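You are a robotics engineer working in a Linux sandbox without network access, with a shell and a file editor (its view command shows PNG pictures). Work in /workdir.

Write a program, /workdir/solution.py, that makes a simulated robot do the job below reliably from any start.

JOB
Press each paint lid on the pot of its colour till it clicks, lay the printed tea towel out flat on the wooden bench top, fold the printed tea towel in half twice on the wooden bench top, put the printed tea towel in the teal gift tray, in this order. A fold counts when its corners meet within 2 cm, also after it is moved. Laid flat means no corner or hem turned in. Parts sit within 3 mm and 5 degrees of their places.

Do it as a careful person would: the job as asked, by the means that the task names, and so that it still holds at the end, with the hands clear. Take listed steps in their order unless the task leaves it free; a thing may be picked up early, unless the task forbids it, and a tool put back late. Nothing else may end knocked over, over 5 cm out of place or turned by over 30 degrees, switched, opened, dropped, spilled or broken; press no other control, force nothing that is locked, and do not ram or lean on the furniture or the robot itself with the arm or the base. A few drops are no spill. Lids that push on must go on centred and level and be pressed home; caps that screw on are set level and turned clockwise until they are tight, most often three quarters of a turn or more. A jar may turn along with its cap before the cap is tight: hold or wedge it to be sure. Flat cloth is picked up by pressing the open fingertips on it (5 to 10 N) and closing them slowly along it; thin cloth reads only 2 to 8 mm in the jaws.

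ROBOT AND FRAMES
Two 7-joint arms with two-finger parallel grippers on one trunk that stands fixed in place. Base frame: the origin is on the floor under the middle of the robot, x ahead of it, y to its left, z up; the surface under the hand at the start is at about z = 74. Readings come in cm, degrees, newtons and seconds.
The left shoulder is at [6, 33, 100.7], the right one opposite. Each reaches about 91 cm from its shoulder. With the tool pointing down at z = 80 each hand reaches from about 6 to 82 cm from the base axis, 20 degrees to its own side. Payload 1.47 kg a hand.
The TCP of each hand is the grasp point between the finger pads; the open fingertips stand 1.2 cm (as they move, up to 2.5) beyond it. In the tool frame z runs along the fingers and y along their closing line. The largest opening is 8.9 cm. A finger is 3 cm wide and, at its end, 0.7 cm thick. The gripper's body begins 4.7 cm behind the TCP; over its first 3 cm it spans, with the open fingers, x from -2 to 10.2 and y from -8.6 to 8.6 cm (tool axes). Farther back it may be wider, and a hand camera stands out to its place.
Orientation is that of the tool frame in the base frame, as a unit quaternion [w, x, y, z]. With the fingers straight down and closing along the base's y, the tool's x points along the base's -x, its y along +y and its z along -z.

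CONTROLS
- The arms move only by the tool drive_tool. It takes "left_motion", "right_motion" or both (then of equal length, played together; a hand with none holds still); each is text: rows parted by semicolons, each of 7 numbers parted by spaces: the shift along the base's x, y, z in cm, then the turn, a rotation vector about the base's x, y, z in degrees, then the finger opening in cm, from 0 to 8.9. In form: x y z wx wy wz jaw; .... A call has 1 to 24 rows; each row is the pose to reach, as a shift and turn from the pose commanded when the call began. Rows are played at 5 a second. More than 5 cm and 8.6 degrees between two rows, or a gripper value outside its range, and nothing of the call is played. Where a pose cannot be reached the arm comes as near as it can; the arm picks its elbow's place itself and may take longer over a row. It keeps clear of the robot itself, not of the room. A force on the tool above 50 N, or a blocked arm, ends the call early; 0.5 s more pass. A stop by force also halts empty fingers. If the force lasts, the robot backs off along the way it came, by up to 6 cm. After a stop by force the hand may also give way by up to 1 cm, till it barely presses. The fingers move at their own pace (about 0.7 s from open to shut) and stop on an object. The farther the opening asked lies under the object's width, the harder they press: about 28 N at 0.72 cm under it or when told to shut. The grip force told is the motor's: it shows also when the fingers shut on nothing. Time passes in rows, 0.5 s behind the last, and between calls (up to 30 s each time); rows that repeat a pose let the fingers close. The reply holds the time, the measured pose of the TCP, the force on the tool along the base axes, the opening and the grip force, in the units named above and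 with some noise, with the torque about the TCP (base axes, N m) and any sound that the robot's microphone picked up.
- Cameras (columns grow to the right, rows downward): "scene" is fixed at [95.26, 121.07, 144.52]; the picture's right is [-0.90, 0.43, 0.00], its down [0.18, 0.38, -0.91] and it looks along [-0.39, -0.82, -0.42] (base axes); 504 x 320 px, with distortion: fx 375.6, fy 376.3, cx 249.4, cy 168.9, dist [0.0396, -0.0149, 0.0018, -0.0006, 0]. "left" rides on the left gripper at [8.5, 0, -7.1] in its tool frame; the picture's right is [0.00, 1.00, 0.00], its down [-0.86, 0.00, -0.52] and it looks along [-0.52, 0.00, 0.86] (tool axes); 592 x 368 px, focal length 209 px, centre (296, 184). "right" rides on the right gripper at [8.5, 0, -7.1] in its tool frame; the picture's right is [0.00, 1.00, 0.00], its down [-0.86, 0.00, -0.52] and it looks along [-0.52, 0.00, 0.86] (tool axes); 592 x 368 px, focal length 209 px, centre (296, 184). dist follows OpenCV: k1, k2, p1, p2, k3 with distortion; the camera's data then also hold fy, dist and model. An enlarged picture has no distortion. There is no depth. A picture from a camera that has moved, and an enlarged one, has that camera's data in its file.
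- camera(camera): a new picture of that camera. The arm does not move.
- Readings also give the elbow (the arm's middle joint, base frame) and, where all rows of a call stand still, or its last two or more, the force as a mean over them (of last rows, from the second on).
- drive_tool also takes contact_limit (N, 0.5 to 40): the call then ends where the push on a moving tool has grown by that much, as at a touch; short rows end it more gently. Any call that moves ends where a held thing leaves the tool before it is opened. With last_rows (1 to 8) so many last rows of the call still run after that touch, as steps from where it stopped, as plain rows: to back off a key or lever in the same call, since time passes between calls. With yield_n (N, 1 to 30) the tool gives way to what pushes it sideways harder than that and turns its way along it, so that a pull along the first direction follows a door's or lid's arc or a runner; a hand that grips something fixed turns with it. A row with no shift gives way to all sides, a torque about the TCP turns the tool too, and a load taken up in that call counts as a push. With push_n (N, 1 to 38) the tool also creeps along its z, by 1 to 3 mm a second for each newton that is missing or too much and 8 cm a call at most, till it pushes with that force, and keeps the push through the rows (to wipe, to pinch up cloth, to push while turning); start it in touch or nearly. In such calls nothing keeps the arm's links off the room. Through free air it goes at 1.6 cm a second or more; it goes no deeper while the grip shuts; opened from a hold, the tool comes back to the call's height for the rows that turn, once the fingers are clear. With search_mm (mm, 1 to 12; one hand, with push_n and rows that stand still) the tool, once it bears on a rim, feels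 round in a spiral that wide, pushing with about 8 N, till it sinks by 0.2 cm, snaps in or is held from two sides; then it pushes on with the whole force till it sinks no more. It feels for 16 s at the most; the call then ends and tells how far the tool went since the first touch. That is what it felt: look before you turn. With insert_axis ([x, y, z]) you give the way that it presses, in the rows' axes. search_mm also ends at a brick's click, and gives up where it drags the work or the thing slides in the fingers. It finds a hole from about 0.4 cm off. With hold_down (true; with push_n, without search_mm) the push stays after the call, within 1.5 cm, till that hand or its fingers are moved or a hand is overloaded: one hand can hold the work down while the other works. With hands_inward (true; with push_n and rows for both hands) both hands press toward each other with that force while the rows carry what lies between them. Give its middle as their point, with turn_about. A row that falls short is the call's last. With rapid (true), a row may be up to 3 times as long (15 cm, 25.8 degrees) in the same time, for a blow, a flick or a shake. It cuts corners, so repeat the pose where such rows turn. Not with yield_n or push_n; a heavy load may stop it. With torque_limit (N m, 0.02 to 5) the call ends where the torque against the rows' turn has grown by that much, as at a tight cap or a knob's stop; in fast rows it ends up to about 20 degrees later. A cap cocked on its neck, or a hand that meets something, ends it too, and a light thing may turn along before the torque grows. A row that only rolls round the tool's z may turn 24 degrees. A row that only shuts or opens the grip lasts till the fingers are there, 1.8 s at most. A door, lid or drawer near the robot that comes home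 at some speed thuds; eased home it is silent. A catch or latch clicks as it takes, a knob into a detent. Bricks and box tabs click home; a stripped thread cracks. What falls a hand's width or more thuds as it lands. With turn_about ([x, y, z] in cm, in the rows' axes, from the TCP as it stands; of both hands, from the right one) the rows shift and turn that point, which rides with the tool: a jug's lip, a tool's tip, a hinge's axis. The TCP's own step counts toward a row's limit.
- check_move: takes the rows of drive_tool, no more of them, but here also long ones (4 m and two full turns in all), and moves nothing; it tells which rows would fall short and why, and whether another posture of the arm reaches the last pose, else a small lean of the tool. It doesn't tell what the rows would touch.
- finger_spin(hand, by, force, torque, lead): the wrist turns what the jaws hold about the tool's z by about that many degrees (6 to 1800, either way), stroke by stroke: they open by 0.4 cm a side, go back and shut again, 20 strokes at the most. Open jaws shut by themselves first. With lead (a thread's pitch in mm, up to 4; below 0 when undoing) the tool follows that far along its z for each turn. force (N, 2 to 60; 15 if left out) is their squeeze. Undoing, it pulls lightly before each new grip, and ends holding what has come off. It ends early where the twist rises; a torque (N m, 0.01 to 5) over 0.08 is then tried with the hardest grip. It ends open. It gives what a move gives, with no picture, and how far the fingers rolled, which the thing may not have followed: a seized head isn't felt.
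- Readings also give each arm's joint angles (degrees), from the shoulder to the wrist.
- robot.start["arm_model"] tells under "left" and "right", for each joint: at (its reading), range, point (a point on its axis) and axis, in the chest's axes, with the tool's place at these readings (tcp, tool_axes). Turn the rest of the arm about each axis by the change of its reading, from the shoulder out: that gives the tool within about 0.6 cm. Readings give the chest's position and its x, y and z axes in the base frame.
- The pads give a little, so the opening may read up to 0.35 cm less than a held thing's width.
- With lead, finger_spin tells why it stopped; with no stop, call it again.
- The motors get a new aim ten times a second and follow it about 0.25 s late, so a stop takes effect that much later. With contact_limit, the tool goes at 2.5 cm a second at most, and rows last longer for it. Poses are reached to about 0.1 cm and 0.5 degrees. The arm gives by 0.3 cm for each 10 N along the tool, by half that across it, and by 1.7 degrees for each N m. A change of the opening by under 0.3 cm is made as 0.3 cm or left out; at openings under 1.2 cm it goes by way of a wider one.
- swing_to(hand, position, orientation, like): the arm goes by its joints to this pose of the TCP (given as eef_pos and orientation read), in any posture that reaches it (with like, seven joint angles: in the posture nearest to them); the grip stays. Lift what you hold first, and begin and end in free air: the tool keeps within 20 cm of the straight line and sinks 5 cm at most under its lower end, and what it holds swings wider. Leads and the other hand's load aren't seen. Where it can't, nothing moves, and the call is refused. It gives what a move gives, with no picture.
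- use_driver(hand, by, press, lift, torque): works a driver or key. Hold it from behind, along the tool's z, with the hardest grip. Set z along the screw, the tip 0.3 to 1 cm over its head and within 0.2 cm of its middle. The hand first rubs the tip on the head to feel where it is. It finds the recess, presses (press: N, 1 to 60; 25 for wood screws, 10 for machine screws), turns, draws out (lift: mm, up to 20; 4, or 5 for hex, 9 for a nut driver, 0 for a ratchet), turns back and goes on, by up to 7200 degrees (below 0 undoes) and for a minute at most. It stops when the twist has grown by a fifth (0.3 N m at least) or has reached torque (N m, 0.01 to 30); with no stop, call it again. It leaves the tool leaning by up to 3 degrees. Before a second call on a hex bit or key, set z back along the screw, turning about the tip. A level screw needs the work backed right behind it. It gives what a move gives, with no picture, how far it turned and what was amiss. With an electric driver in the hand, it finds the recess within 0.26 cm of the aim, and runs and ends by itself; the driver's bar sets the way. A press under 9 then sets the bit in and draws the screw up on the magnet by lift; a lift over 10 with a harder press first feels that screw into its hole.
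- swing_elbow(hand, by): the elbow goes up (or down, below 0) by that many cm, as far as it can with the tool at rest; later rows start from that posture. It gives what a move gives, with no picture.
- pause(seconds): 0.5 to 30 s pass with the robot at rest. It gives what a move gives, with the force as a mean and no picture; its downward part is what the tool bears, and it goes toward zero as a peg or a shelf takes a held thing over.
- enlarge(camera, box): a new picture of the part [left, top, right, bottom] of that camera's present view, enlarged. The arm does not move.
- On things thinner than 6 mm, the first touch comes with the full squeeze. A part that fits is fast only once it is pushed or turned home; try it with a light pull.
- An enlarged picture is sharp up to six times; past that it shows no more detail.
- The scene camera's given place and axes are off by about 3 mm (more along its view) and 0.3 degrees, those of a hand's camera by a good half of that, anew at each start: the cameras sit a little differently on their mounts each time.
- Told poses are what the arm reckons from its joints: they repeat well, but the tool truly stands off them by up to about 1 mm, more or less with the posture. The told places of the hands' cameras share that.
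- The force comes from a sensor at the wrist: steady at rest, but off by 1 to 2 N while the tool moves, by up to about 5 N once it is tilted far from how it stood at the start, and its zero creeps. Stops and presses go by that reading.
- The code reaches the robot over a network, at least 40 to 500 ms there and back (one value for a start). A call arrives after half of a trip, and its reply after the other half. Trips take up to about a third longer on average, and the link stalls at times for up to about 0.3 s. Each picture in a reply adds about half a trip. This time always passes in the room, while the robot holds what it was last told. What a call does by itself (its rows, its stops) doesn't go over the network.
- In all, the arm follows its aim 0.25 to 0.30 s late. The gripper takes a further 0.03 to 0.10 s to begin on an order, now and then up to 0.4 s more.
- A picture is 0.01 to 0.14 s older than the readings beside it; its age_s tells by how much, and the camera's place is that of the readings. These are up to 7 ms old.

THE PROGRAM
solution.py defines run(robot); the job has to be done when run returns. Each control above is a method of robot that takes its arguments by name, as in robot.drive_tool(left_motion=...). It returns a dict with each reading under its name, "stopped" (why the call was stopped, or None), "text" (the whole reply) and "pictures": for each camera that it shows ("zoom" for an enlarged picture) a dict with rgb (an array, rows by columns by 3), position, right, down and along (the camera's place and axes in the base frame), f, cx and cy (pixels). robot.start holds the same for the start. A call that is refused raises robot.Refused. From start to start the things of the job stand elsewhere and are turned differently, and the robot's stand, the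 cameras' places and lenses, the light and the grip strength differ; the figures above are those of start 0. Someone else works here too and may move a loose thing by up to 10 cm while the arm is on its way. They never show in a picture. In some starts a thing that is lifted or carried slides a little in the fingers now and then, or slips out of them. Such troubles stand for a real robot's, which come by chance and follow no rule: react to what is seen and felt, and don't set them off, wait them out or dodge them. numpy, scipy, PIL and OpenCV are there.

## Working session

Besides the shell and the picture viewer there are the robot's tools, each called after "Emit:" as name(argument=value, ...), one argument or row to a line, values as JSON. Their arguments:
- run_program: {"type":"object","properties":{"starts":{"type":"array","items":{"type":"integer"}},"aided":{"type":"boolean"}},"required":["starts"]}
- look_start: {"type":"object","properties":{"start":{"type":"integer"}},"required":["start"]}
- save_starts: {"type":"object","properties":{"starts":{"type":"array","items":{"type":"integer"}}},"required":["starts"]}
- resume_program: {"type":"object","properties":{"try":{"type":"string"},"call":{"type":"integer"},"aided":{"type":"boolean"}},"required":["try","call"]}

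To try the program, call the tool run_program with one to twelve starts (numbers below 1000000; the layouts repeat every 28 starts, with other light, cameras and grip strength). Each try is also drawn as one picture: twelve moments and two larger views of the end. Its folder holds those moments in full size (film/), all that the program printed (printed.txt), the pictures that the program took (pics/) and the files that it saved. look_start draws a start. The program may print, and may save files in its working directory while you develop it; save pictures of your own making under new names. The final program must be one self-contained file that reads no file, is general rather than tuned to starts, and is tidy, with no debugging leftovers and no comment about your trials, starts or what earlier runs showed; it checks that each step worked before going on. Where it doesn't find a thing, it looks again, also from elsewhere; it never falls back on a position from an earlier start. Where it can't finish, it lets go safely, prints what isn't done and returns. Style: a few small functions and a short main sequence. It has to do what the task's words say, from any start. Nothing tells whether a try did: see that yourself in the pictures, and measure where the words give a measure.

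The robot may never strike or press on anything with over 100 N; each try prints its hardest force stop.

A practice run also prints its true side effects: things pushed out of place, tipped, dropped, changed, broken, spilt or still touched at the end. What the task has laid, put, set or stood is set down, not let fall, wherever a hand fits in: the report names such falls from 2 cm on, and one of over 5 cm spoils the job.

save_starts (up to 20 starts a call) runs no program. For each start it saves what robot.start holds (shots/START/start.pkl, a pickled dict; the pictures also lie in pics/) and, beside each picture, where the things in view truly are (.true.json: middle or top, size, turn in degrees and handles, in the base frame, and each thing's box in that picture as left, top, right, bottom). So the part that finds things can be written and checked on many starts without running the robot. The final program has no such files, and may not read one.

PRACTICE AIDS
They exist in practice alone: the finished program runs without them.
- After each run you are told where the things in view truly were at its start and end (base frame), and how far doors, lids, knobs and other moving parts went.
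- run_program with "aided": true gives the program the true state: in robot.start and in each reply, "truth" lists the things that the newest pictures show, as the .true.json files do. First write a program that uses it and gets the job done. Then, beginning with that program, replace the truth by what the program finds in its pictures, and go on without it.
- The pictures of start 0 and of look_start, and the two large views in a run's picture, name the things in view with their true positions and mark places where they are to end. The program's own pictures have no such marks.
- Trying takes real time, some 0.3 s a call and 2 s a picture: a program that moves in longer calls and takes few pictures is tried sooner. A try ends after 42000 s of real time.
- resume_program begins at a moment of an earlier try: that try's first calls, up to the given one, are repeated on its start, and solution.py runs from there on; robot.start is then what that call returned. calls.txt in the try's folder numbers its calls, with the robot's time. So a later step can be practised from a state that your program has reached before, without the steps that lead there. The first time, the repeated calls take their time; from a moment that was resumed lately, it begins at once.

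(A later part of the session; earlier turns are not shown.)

Emit:
run_program(
  starts=[225,228,231,237,244,248,249,251,272,279,256,276],
  aided=true,
)

```text
start 225: the program ran to its end; ended at 277 s after 178 calls; force stops 0; side effects: none; picture: runs/030_start225/film.png
truly, at the start (base frame, cm): red paint lid middle [42.4, -52.3, 75.5], turned -168.0 degrees; yellow paint lid middle [56.9, -65.4, 74.6], turned -110.0 degrees; green paint lid middle [33.5, -46.1, 74.6], turned -35.0 degrees; blue paint lid middle [44.1, -61.1, 74.6], turned 162.0 degrees; orange paint lid middle [50.0, -47.0, 75.5], turned 10.0 degrees; black paint lid middle [43.1, -36.4, 74.6], turned -105.0 degrees; printed tea towel middle [77.2, 37.0, 76.0], its own corners [[81.7, 43.6, 74.1], [74.3, 42.7, 74.1], [78.6, 38.8, 74.8], [80.2, 42.9, 75.3]], 21% lying open; wooden bench top top [72.3, -12.8, 74.0], turned 90.0 degrees; towel tray top [44.8, 27.6, 74.4], turned -88.0 degrees; teal gift tray middle [44.8, 27.6, 75.7], turned -88.0 degrees; lid board middle [46.3, -49.8, 74.4], turned -90.0 degrees; paint set middle [65.3, -48.8, 76.1], turned -90.0 degrees
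truly, at the end (base frame, cm): red paint lid middle [42.4, -52.3, 75.5], turned -168.0 degrees; yellow paint lid middle [56.9, -65.4, 74.6], turned -110.0 degrees; green paint lid middle [33.5, -46.1, 74.6], turned -35.0 degrees; blue paint lid middle [44.1, -61.1, 74.6], turned 162.0 degrees; orange paint lid middle [50.0, -47.0, 75.5], turned 10.0 degrees; black paint lid middle [43.1, -36.4, 74.6], turned -105.0 degrees; printed tea towel middle [45.6, 27.5, 74.9], its own corners [[37.8, 15.7, 74.5], [38.8, 16.1, 75.3], [37.2, 15.7, 75.4], [37.5, 15.8, 74.6]], 26% lying open; wooden bench top top [72.3, -12.8, 74.0], turned 90.0 degrees; towel tray top [44.8, 27.6, 74.4], turned -88.0 degrees; teal gift tray middle [44.8, 27.6, 75.7], turned -88.0 degrees; lid board middle [46.3, -49.8, 74.4], turned -90.0 degrees; paint set middle [65.3, -48.8, 76.1], turned -90.0 degrees

start 228: the program ran to its end; ended at 329 s after 206 calls; force stops 0; side effects: none; picture: runs/030_start228/film.png
truly, at the start (base frame, cm): red paint lid middle [57.3, -68.1, 74.6], turned 81.0 degrees; yellow paint lid middle [45.7, -68.9, 74.6], turned -160.0 degrees; green paint lid middle [34.9, -58.0, 75.5], turned 90.0 degrees; blue paint lid middle [51.5, -39.7, 74.6], turned -115.0 degrees; orange paint lid middle [50.6, -51.9, 75.5], turned 167.0 degrees; black paint lid middle [41.9, -59.1, 75.5], turned -93.0 degrees; printed tea towel middle [67.7, 31.5, 76.0], its own corners [[72.5, 37.9, 74.1], [65.1, 37.4, 74.1], [69.1, 33.1, 74.7], [71.0, 37.3, 75.3]], 21% lying open; wooden bench top top [67.3, -17.8, 74.0], turned 90.0 degrees; towel tray top [40.8, 24.3, 74.4], turned -94.0 degrees; lid board middle [41.3, -54.8, 74.4], turned -90.0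 degrees; paint set middle [60.3, -53.8, 76.1], turned -90.0 degrees; teal gift tray middle [40.8, 24.3, 75.7], turned -94.0 degrees
truly, at the end (base frame, cm): red paint lid middle [57.3, -68.1, 74.6], turned 81.0 degrees; yellow paint lid middle [45.7, -68.9, 74.6], turned -160.0 degrees; green paint lid middle [34.9, -58.0, 75.5], turned 90.0 degrees; blue paint lid middle [51.5, -39.7, 74.6], turned -115.0 degrees; orange paint lid middle [50.6, -51.9, 75.5], turned 167.0 degrees; black paint lid middle [41.9, -59.1, 75.5], turned -93.0 degrees; printed tea towel middle [41.6, 24.5, 75.3], its own corners [[43.3, 29.4, 74.5], [32.6, 14.3, 75.2], [31.6, 13.5, 75.4], [32.0, 12.7, 75.1]], 26% lying open; wooden bench top top [67.3, -17.8, 74.0], turned 90.0 degrees; towel tray top [40.8, 24.3, 74.4], turned -94.0 degrees; teal gift tray middle [40.8, 24.3, 75.7], turned -94.0 degrees; lid board middle [41.3, -54.8, 74.4], turned -90.0 degrees; paint set middle [60.3, -53.8, 76.1], turned -90.0 degrees

start 231: the program ran to its end; ended at 400 s after 204 calls; force stops 0; side effects: none; picture: runs/030_start231/film.png
truly, at the start (base frame, cm): red paint lid middle [56.6, -78.6, 74.6], turned 113.0 degrees; yellow paint lid middle [36.3, -53.1, 74.6], turned 44.0 degrees; green paint lid middle [43.4, -80.9, 74.6], turned 101.0 degrees; blue paint lid middle [45.4, -61.9, 75.5], turned 69.0 degrees; orange paint lid middle [35.4, -60.8, 75.5], turned 28.0 degrees; black paint lid middle [30.8, -71.1, 75.1], turned 17.0 degrees; printed tea towel middle [69.6, 17.8, 76.0], its own corners [[73.3, 24.8, 74.1], [66.1, 23.2, 74.1], [70.7, 19.8, 74.8], [71.8, 24.1, 75.3]], 21% lying open; wooden bench top top [67.3, -27.8, 74.0], turned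 90.0 degrees; towel tray top [42.1, 11.2, 74.4], turned -91.0 degrees; teal gift tray middle [42.1, 11.2, 75.7], turned -91.0 degrees; lid board middle [41.3, -64.8, 74.4], turned -90.0 degrees
truly, at the end (base frame, cm): red paint lid middle [56.6, -78.6, 74.6], turned 113.0 degrees; yellow paint lid middle [36.3, -53.1, 74.6], turned 44.0 degrees; green paint lid middle [43.4, -80.9, 74.6], turned 101.0 degrees; blue paint lid middle [45.4, -61.9, 75.5], turned 69.0 degrees; orange paint lid middle [35.4, -60.8, 75.5], turned 28.0 degrees; black paint lid middle [30.8, -71.1, 75.1], turned 17.0 degrees; printed tea towel middle [63.2, -42.9, 75.8], its own corners [[49.1, -33.8, 74.1], [74.1, -38.9, 74.1], [64.7, -45.0, 75.7], [58.7, -32.6, 74.9]], 19% lying open; wooden bench top top [67.3, -27.8, 74.0], turned 90.0 degrees; towel tray top [42.1, 11.2, 74.4], turned -91.0 degrees

start 237: the program ran to its end; ended at 426 s after 236 calls; force stops 0; side effects: none; picture: runs/030_start237/film.png
truly, at the start (base frame, cm): red paint lid middle [44.7, -54.8, 74.6], turned -45.0 degrees; yellow paint lid middle [22.2, -28.8, 74.6], turned -169.0 degrees; green paint lid middle [29.9, -46.0, 75.5], turned -41.0 degrees; blue paint lid middle [31.4, -27.4, 74.6], turned 94.0 degrees; orange paint lid middle [29.6, -53.0, 74.6], turned 85.0 degrees; black paint lid middle [32.6, -37.2, 75.5], turned -173.0 degrees; printed tea towel middle [63.6, 40.9, 76.0], its own corners [[66.8, 48.2, 74.1], [59.8, 46.1, 74.1], [64.6, 43.0, 74.8], [65.5, 47.3, 75.3]], 21% lying open; wooden bench top top [62.3, -2.8, 74.0], turned 90.0 degrees; towel tray top [36.1, 39.4, 74.4], turned -94.0 degrees; lid board middle [36.3, -39.8, 74.4], turned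 -90.0 degrees; teal gift tray middle [36.1, 39.4, 75.7], turned -94.0 degrees; paint set middle [55.3, -38.8, 76.1], turned -90.0 degrees
truly, at the end (base frame, cm): red paint lid middle [44.7, -54.8, 74.6], turned -45.0 degrees; yellow paint lid middle [22.2, -28.8, 74.6], turned -169.0 degrees; green paint lid middle [29.9, -46.0, 75.5], turned -41.0 degrees; blue paint lid middle [31.4, -27.4, 74.6], turned 94.0 degrees; orange paint lid middle [29.6, -53.0, 74.6], turned 85.0 degrees; black paint lid middle [32.6, -37.2, 75.5], turned -173.0 degrees; printed tea towel middle [50.6, -0.8, 74.2], its own corners [[75.5, 16.0, 75.3], [75.5, -16.3, 74.1], [26.8, -18.3, 74.6], [27.4, 16.4, 75.1]], 96% lying open; wooden bench top top [62.3, -2.8, 74.0], turned 90.0 degrees; towel tray top [36.1, 39.4, 74.4], turned -94.0 degrees

start 244: the program ran to its end; ended at 499 s after 247 calls; force stops 0; side effects: tea towel is still touched; picture: runs/030_start244/film.png
truly, at the start (base frame, cm): red paint lid middle [38.6, -46.7, 75.5], turned 157.0 degrees; yellow paint lid middle [27.2, -64.2, 74.6], turned 158.0 degrees; green paint lid middle [45.4, -44.8, 75.3], turned 11.0 degrees; blue paint lid middle [43.3, -54.0, 75.5], turned 9.0 degrees; orange paint lid middle [26.3, -47.2, 75.3], turned -168.0 degrees; black paint lid middle [23.5, -57.1, 74.6], turned -3.0 degrees; printed tea towel middle [62.5, 30.0, 76.0], its own corners [[67.8, 36.0, 74.1], [60.4, 36.1, 74.1], [64.1, 31.7, 74.8], [66.2, 35.6, 75.3]], 21% lying open; wooden bench top top [62.3, -12.8, 74.0], turned 90.0 degrees; towel tray top [34.6, 30.4, 74.4], turned -91.0 degrees; teal gift tray middle [34.6, 30.4, 75.7], turned -91.0 degrees; lid board middle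 [36.3, -49.8, 74.4], turned -90.0 degrees; paint set middle [55.3, -48.8, 76.1], turned -90.0 degrees
truly, at the end (base frame, cm): red paint lid middle [38.6, -46.7, 75.5], turned 157.0 degrees; yellow paint lid middle [27.2, -64.2, 74.6], turned 158.0 degrees; green paint lid middle [45.4, -44.8, 75.3], turned 11.0 degrees; blue paint lid middle [43.3, -54.0, 75.5], turned 9.0 degrees; orange paint lid middle [26.3, -47.2, 75.3], turned -168.0 degrees; black paint lid middle [23.5, -57.1, 74.6], turned -3.0 degrees; printed tea towel middle [15.7, -6.2, 105.8], its own corners [[10.2, 8.8, 86.1], [11.1, -16.5, 79.3], [16.9, -24.5, 124.2], [18.1, 8.3, 125.9]], 11% lying open; wooden bench top top [62.3, -12.8, 74.0], turned 90.0 degrees; towel tray top [34.6, 30.4, 74.4], turned -91.0 degrees

start 248: the program ran to its end; ended at 369 s after 210 calls; force stops 0; side effects: none; picture: runs/030_start248/film.png
truly, at the start (base frame, cm): red paint lid middle [43.4, -45.1, 75.5], turned -151.0 degrees; yellow paint lid middle [27.1, -66.1, 74.6], turned 152.0 degrees; green paint lid middle [30.4, -48.8, 75.5], turned 130.0 degrees; blue paint lid middle [49.6, -63.5, 74.6], turned -60.0 degrees; orange paint lid middle [27.2, -42.2, 75.1], turned -1.0 degrees; black paint lid middle [36.3, -62.8, 74.6], turned -109.0 degrees; printed tea towel middle [63.2, 34.3, 76.0], its own corners [[67.9, 40.7, 74.1], [60.5, 40.2, 74.1], [64.6, 36.1, 74.8], [66.4, 40.2, 75.3]], 21% lying open; wooden bench top top [62.3, -12.8, 74.0], turned 90.0 degrees; towel tray top [35.1, 28.4, 74.4], turned -92.0 degrees; lid board middle [37.6, -48.7, 74.4], turned -86.0 degrees; teal gift tray middle [35.1, 28.4, 75.7], turned -92.0 degrees; paint set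 middle [55.3, -48.8, 76.1], turned -90.0 degrees
truly, at the end (base frame, cm): red paint lid middle [43.4, -45.1, 75.5], turned -151.0 degrees; yellow paint lid middle [27.1, -66.1, 74.6], turned 152.0 degrees; green paint lid middle [30.4, -48.8, 75.5], turned 130.0 degrees; orange paint lid middle [27.2, -42.2, 75.1], turned -1.0 degrees; black paint lid middle [36.3, -62.8, 74.6], turned -109.0 degrees; printed tea towel middle [52.2, -7.1, 74.5], its own corners [[73.9, -25.7, 75.0], [75.4, 4.4, 74.1], [33.2, 8.4, 74.2], [25.4, -18.9, 74.2]], 80% lying open; wooden bench top top [62.3, -12.8, 74.0], turned 90.0 degrees; towel tray top [35.1, 28.4, 74.4], turned -92.0 degrees

start 249: the program ran to its end; ended at 363 s after 181 calls; force stops 0; side effects: none; picture: runs/030_start249/film.png
truly, at the start (base frame, cm): red paint lid middle [54.8, -43.3, 75.5], turned -3.0 degrees; yellow paint lid middle [40.5, -25.8, 74.6], turned -162.0 degrees; green paint lid middle [47.1, -43.0, 75.5], turned 147.0 degrees; blue paint lid middle [49.2, -54.5, 74.6], turned -170.0 degrees; orange paint lid middle [41.4, -56.8, 74.6], turned 84.0 degrees; black paint lid middle [40.8, -46.7, 75.3], turned 82.0 degrees; printed tea towel middle [76.2, 46.7, 76.0], its own corners [[81.1, 53.1, 74.1], [73.6, 52.7, 74.1], [77.7, 48.5, 74.8], [79.5, 52.5, 75.3]], 21% lying open; wooden bench top top [72.3, -2.8, 74.0], turned 90.0 degrees; towel tray top [44.9, 37.5, 74.4], turned -88.0 degrees; lid board middle [46.3, -39.8, 74.4], turned -90.0 degrees; teal gift tray middle [44.9, 37.5, 75.7], turned -88.0 degrees; paint set middle [65.3, -38.8, 76.1], turned -90.0 degrees
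truly, at the end (base frame, cm): red paint lid middle [54.8, -43.3, 75.5], turned -3.0 degrees; yellow paint lid middle [40.5, -25.8, 74.6], turned -162.0 degrees; green paint lid middle [47.1, -43.0, 75.5], turned 147.0 degrees; blue paint lid middle [49.2, -54.5, 74.6], turned -170.0 degrees; orange paint lid middle [41.4, -56.8, 74.6], turned 84.0 degrees; black paint lid middle [40.8, -46.7, 75.3], turned 82.0 degrees; printed tea towel middle [44.1, 35.9, 75.1], its own corners [[36.1, 24.6, 74.5], [37.0, 24.4, 75.3], [35.5, 23.8, 75.1], [34.5, 24.8, 75.1]], 26% lying open; wooden bench top top [72.3, -2.8, 74.0], turned 90.0 degrees; towel tray top [44.4, 36.8, 74.4], turned -89.0 degrees; teal gift tray middle [44.4, 36.8, 75.7], turned -89.0 degrees; lid board middle [46.3, -39.8, 74.4], turned -90.0 degrees; paint set middle [65.3, -38.8, 76.1], turned -90.0 degrees

start 251: the program ran to its end; ended at 385 s after 215 calls; force stops 0; side effects: none; picture: runs/030_start251/film.png
truly, at the start (base frame, cm): red paint lid middle [34.8, -36.2, 74.6], turned -83.0 degrees; yellow paint lid middle [43.3, -57.4, 75.2], turned -153.0 degrees; green paint lid middle [36.7, -56.9, 75.1], turned 102.0 degrees; blue paint lid middle [52.8, -54.6, 75.5], turned 87.0 degrees; orange paint lid middle [52.1, -45.6, 75.5], turned 80.0 degrees; black paint lid middle [66.5, -63.4, 74.6], turned 56.0 degrees; printed tea towel middle [75.1, 35.4, 76.0], its own corners [[80.6, 41.1, 74.1], [73.2, 41.5, 74.1], [76.7, 36.9, 74.8], [79.0, 40.7, 75.2]], 21% lying open; wooden bench top top [72.3, -12.8, 74.0], turned 90.0 degrees; towel tray top [45.1, 26.6, 74.4], turned -93.0 degrees; paint set middle [65.3, -48.8, 76.1], turned -90.0 degrees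; lid board middle [46.3, -49.8, 74.4], turned -90.0 degrees; teal gift tray middle [45.1, 26.6, 75.7], turned -93.0 degrees
truly, at the end (base frame, cm): red paint lid middle [34.8, -36.2, 74.6], turned -83.0 degrees; yellow paint lid middle [43.3, -57.4, 75.2], turned -153.0 degrees; blue paint lid middle [52.8, -54.6, 75.5], turned 87.0 degrees; orange paint lid middle [52.1, -45.6, 75.5], turned 80.0 degrees; black paint lid middle [66.5, -63.4, 74.6], turned 56.0 degrees; printed tea towel middle [68.8, -24.4, 75.5], its own corners [[81.0, -35.4, 74.3], [66.2, -18.5, 74.1], [59.5, -9.1, 74.4], [71.3, -21.9, 74.4]], 26% lying open; wooden bench top top [72.3, -12.8, 74.0], turned 90.0 degrees; towel tray top [45.1, 26.6, 74.4], turned -93.0 degrees; teal gift tray middle [45.1, 26.6, 75.7], turned -93.0 degrees

start 272: the program ran to its end; ended at 288 s after 180 calls; force stops 0; side effects: none; picture: runs/030_start272/film.png
truly, at the start (base frame, cm): red paint lid middle [38.6, -46.7, 75.5], turned 157.0 degrees; yellow paint lid middle [27.2, -64.2, 74.6], turned 158.0 degrees; green paint lid middle [45.4, -44.8, 75.3], turned 11.0 degrees; blue paint lid middle [43.3, -54.0, 75.5], turned 9.0 degrees; orange paint lid middle [26.3, -47.2, 75.3], turned -168.0 degrees; black paint lid middle [23.5, -57.1, 74.6], turned -3.0 degrees; printed tea towel middle [62.5, 30.0, 76.0], its own corners [[67.8, 36.0, 74.1], [60.4, 36.1, 74.1], [64.1, 31.7, 74.8], [66.2, 35.6, 75.3]], 21% lying open; wooden bench top top [62.3, -12.8, 74.0], turned 90.0 degrees; towel tray top [34.6, 30.4, 74.4], turned -91.0 degrees; teal gift tray middle [34.6, 30.4, 75.7], turned -91.0 degrees; lid board middle [36.3, -49.8, 74.4], turned -90.0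 degrees; paint set middle [55.3, -48.8, 76.1], turned -90.0 degrees
truly, at the end (base frame, cm): red paint lid middle [38.6, -46.7, 75.5], turned 157.0 degrees; yellow paint lid middle [27.2, -64.2, 74.6], turned 158.0 degrees; green paint lid middle [45.4, -44.8, 75.3], turned 11.0 degrees; blue paint lid middle [43.3, -54.0, 75.5], turned 9.0 degrees; orange paint lid middle [26.3, -47.2, 75.3], turned -168.0 degrees; black paint lid middle [23.5, -57.1, 74.6], turned -3.0 degrees; printed tea towel middle [35.9, 31.1, 74.9], its own corners [[28.2, 19.5, 74.5], [27.9, 20.1, 75.3], [26.3, 20.0, 75.5], [27.6, 19.4, 74.7]], 26% lying open; wooden bench top top [62.3, -12.8, 74.0], turned 90.0 degrees; towel tray top [34.6, 30.4, 74.4], turned -91.0 degrees; teal gift tray middle [34.6, 30.4, 75.7], turned -91.0 degrees

start 279: the program ran to its end; ended at 380 s after 210 calls; force stops 0; side effects: none; picture: runs/030_start279/film.png
truly, at the start (base frame, cm): red paint lid middle [34.8, -36.2, 74.6], turned -83.0 degrees; yellow paint lid middle [43.3, -57.4, 75.2], turned -153.0 degrees; green paint lid middle [36.7, -56.8, 75.1], turned 102.0 degrees; blue paint lid middle [52.8, -54.6, 75.5], turned 87.0 degrees; orange paint lid middle [52.1, -45.6, 75.5], turned 80.0 degrees; black paint lid middle [66.6, -63.4, 74.6], turned 56.0 degrees; printed tea towel middle [75.0, 35.4, 76.0], its own corners [[80.6, 41.1, 74.1], [73.2, 41.6, 74.1], [76.7, 36.9, 74.8], [79.0, 40.8, 75.2]], 21% lying open; wooden bench top top [72.3, -12.8, 74.0], turned 90.0 degrees; towel tray top [45.1, 26.6, 74.4], turned -93.0 degrees; lid board middle [46.3, -49.8, 74.4], turned -90.0 degrees; paint set middle [65.3, -48.8, 76.1], turned -90.0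 degrees; teal gift tray middle [45.1, 26.6, 75.7], turned -93.0 degrees
truly, at the end (base frame, cm): red paint lid middle [34.8, -36.2, 74.6], turned -83.0 degrees; yellow paint lid middle [43.3, -57.4, 75.2], turned -153.0 degrees; green paint lid middle [36.7, -56.8, 75.1], turned 102.0 degrees; blue paint lid middle [52.8, -54.6, 75.5], turned 87.0 degrees; orange paint lid middle [52.1, -45.6, 75.5], turned 80.0 degrees; black paint lid middle [66.6, -63.4, 74.6], turned 56.0 degrees; printed tea towel middle [64.0, -10.2, 75.5], its own corners [[78.7, -12.4, 74.8], [78.0, -15.9, 74.5], [57.3, -14.1, 74.1], [56.3, -7.4, 74.1]], 21% lying open; wooden bench top top [72.3, -12.8, 74.0], turned 90.0 degrees; towel tray top [45.1, 26.6, 74.4], turned -93.0 degrees; teal gift tray middle [45.1, 26.6, 75.7], turned -93.0 degrees

start 256: the program ran to its end; ended at 301 s after 206 calls; force stops 0; side effects: none; picture: runs/030_start256/film.png
truly, at the start (base frame, cm): red paint lid middle [57.3, -68.1, 74.6], turned 81.0 degrees; yellow paint lid middle [45.7, -68.9, 74.6], turned -160.0 degrees; green paint lid middle [34.9, -58.0, 75.5], turned 90.0 degrees; blue paint lid middle [51.5, -39.7, 74.6], turned -115.0 degrees; orange paint lid middle [50.6, -51.9, 75.5], turned 167.0 degrees; black paint lid middle [41.9, -59.1, 75.5], turned -93.0 degrees; printed tea towel middle [67.7, 31.5, 76.0], its own corners [[72.5, 37.9, 74.1], [65.1, 37.4, 74.1], [69.1, 33.1, 74.7], [71.0, 37.3, 75.3]], 21% lying open; wooden bench top top [67.3, -17.8, 74.0], turned 90.0 degrees; towel tray top [40.8, 24.3, 74.4], turned -94.0 degrees; teal gift tray middle [40.8, 24.3, 75.7], turned -94.0 degrees
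truly, at the end (base frame, cm): red paint lid middle [57.3, -68.1, 74.6], turned 81.0 degrees; yellow paint lid middle [45.7, -68.9, 74.6], turned -160.0 degrees; green paint lid middle [34.9, -58.0, 75.5], turned 90.0 degrees; blue paint lid middle [51.5, -39.7, 74.6], turned -115.0 degrees; orange paint lid middle [50.6, -51.9, 75.5], turned 167.0 degrees; printed tea towel middle [53.1, -8.2, 74.6], its own corners [[63.4, -15.9, 74.1], [61.8, -13.9, 75.9], [59.8, -18.9, 74.1], [64.0, -15.4, 75.5]], 27% lying open; wooden bench top top [67.3, -17.8, 74.0], turned 90.0 degrees; towel tray top [40.8, 24.3, 74.4], turned -94.0 degrees; teal gift tray middle [40.8, 24.3, 75.7], turned -94.0 degrees

start 276: the program ran to its end; ended at 468 s after 285 calls; force stops 0; side effects: none; picture: runs/030_start276/film.png
truly, at the start (base frame, cm): red paint lid middle [43.4, -45.1, 75.5], turned -151.0 degrees; yellow paint lid middle [27.1, -66.1, 74.6], turned 152.0 degrees; green paint lid middle [30.4, -48.8, 75.5], turned 130.0 degrees; blue paint lid middle [49.6, -63.5, 74.6], turned -60.0 degrees; orange paint lid middle [27.2, -42.2, 75.1], turned -1.0 degrees; black paint lid middle [36.3, -62.8, 74.6], turned -109.0 degrees; printed tea towel middle [63.2, 34.3, 76.0], its own corners [[67.9, 40.7, 74.1], [60.5, 40.2, 74.1], [64.6, 36.1, 74.8], [66.4, 40.2, 75.3]], 21% lying open; wooden bench top top [62.3, -12.8, 74.0], turned 90.0 degrees; towel tray top [35.1, 28.4, 74.4], turned -92.0 degrees; teal gift tray middle [35.1, 28.4, 75.7], turned -92.0 degrees; lid board middle [37.6, -48.7, 74.4], turned -86.0 degrees; paint set middle [55.3, -48.8, 76.1], turned -90.0 degrees
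truly, at the end (base frame, cm): red paint lid middle [43.4, -45.1, 75.5], turned -151.0 degrees; yellow paint lid middle [27.1, -66.1, 74.6], turned 152.0 degrees; green paint lid middle [30.4, -48.8, 75.5], turned 130.0 degrees; blue paint lid middle [49.6, -63.5, 74.6], turned -60.0 degrees; orange paint lid middle [27.2, -42.2, 75.1], turned -1.0 degrees; black paint lid middle [36.3, -62.8, 74.6], turned -109.0 degrees; printed tea towel middle [34.7, 29.1, 75.6], its own corners [[24.0, 16.8, 75.0], [33.5, 32.4, 74.5], [33.0, 32.1, 75.4], [25.2, 16.7, 75.8]], 25% lying open; wooden bench top top [62.3, -12.8, 74.0], turned 90.0 degrees; towel tray top [34.8, 28.2, 74.4], turned -93.0 degrees; teal gift tray middle [34.8, 28.2, 75.7], turned -93.0 degrees; lid board middle [37.6, -48.7, 74.4], turned -86.0 degrees; paint set middle [55.3, -48.8, 76.1], turned -90.0 degrees
```

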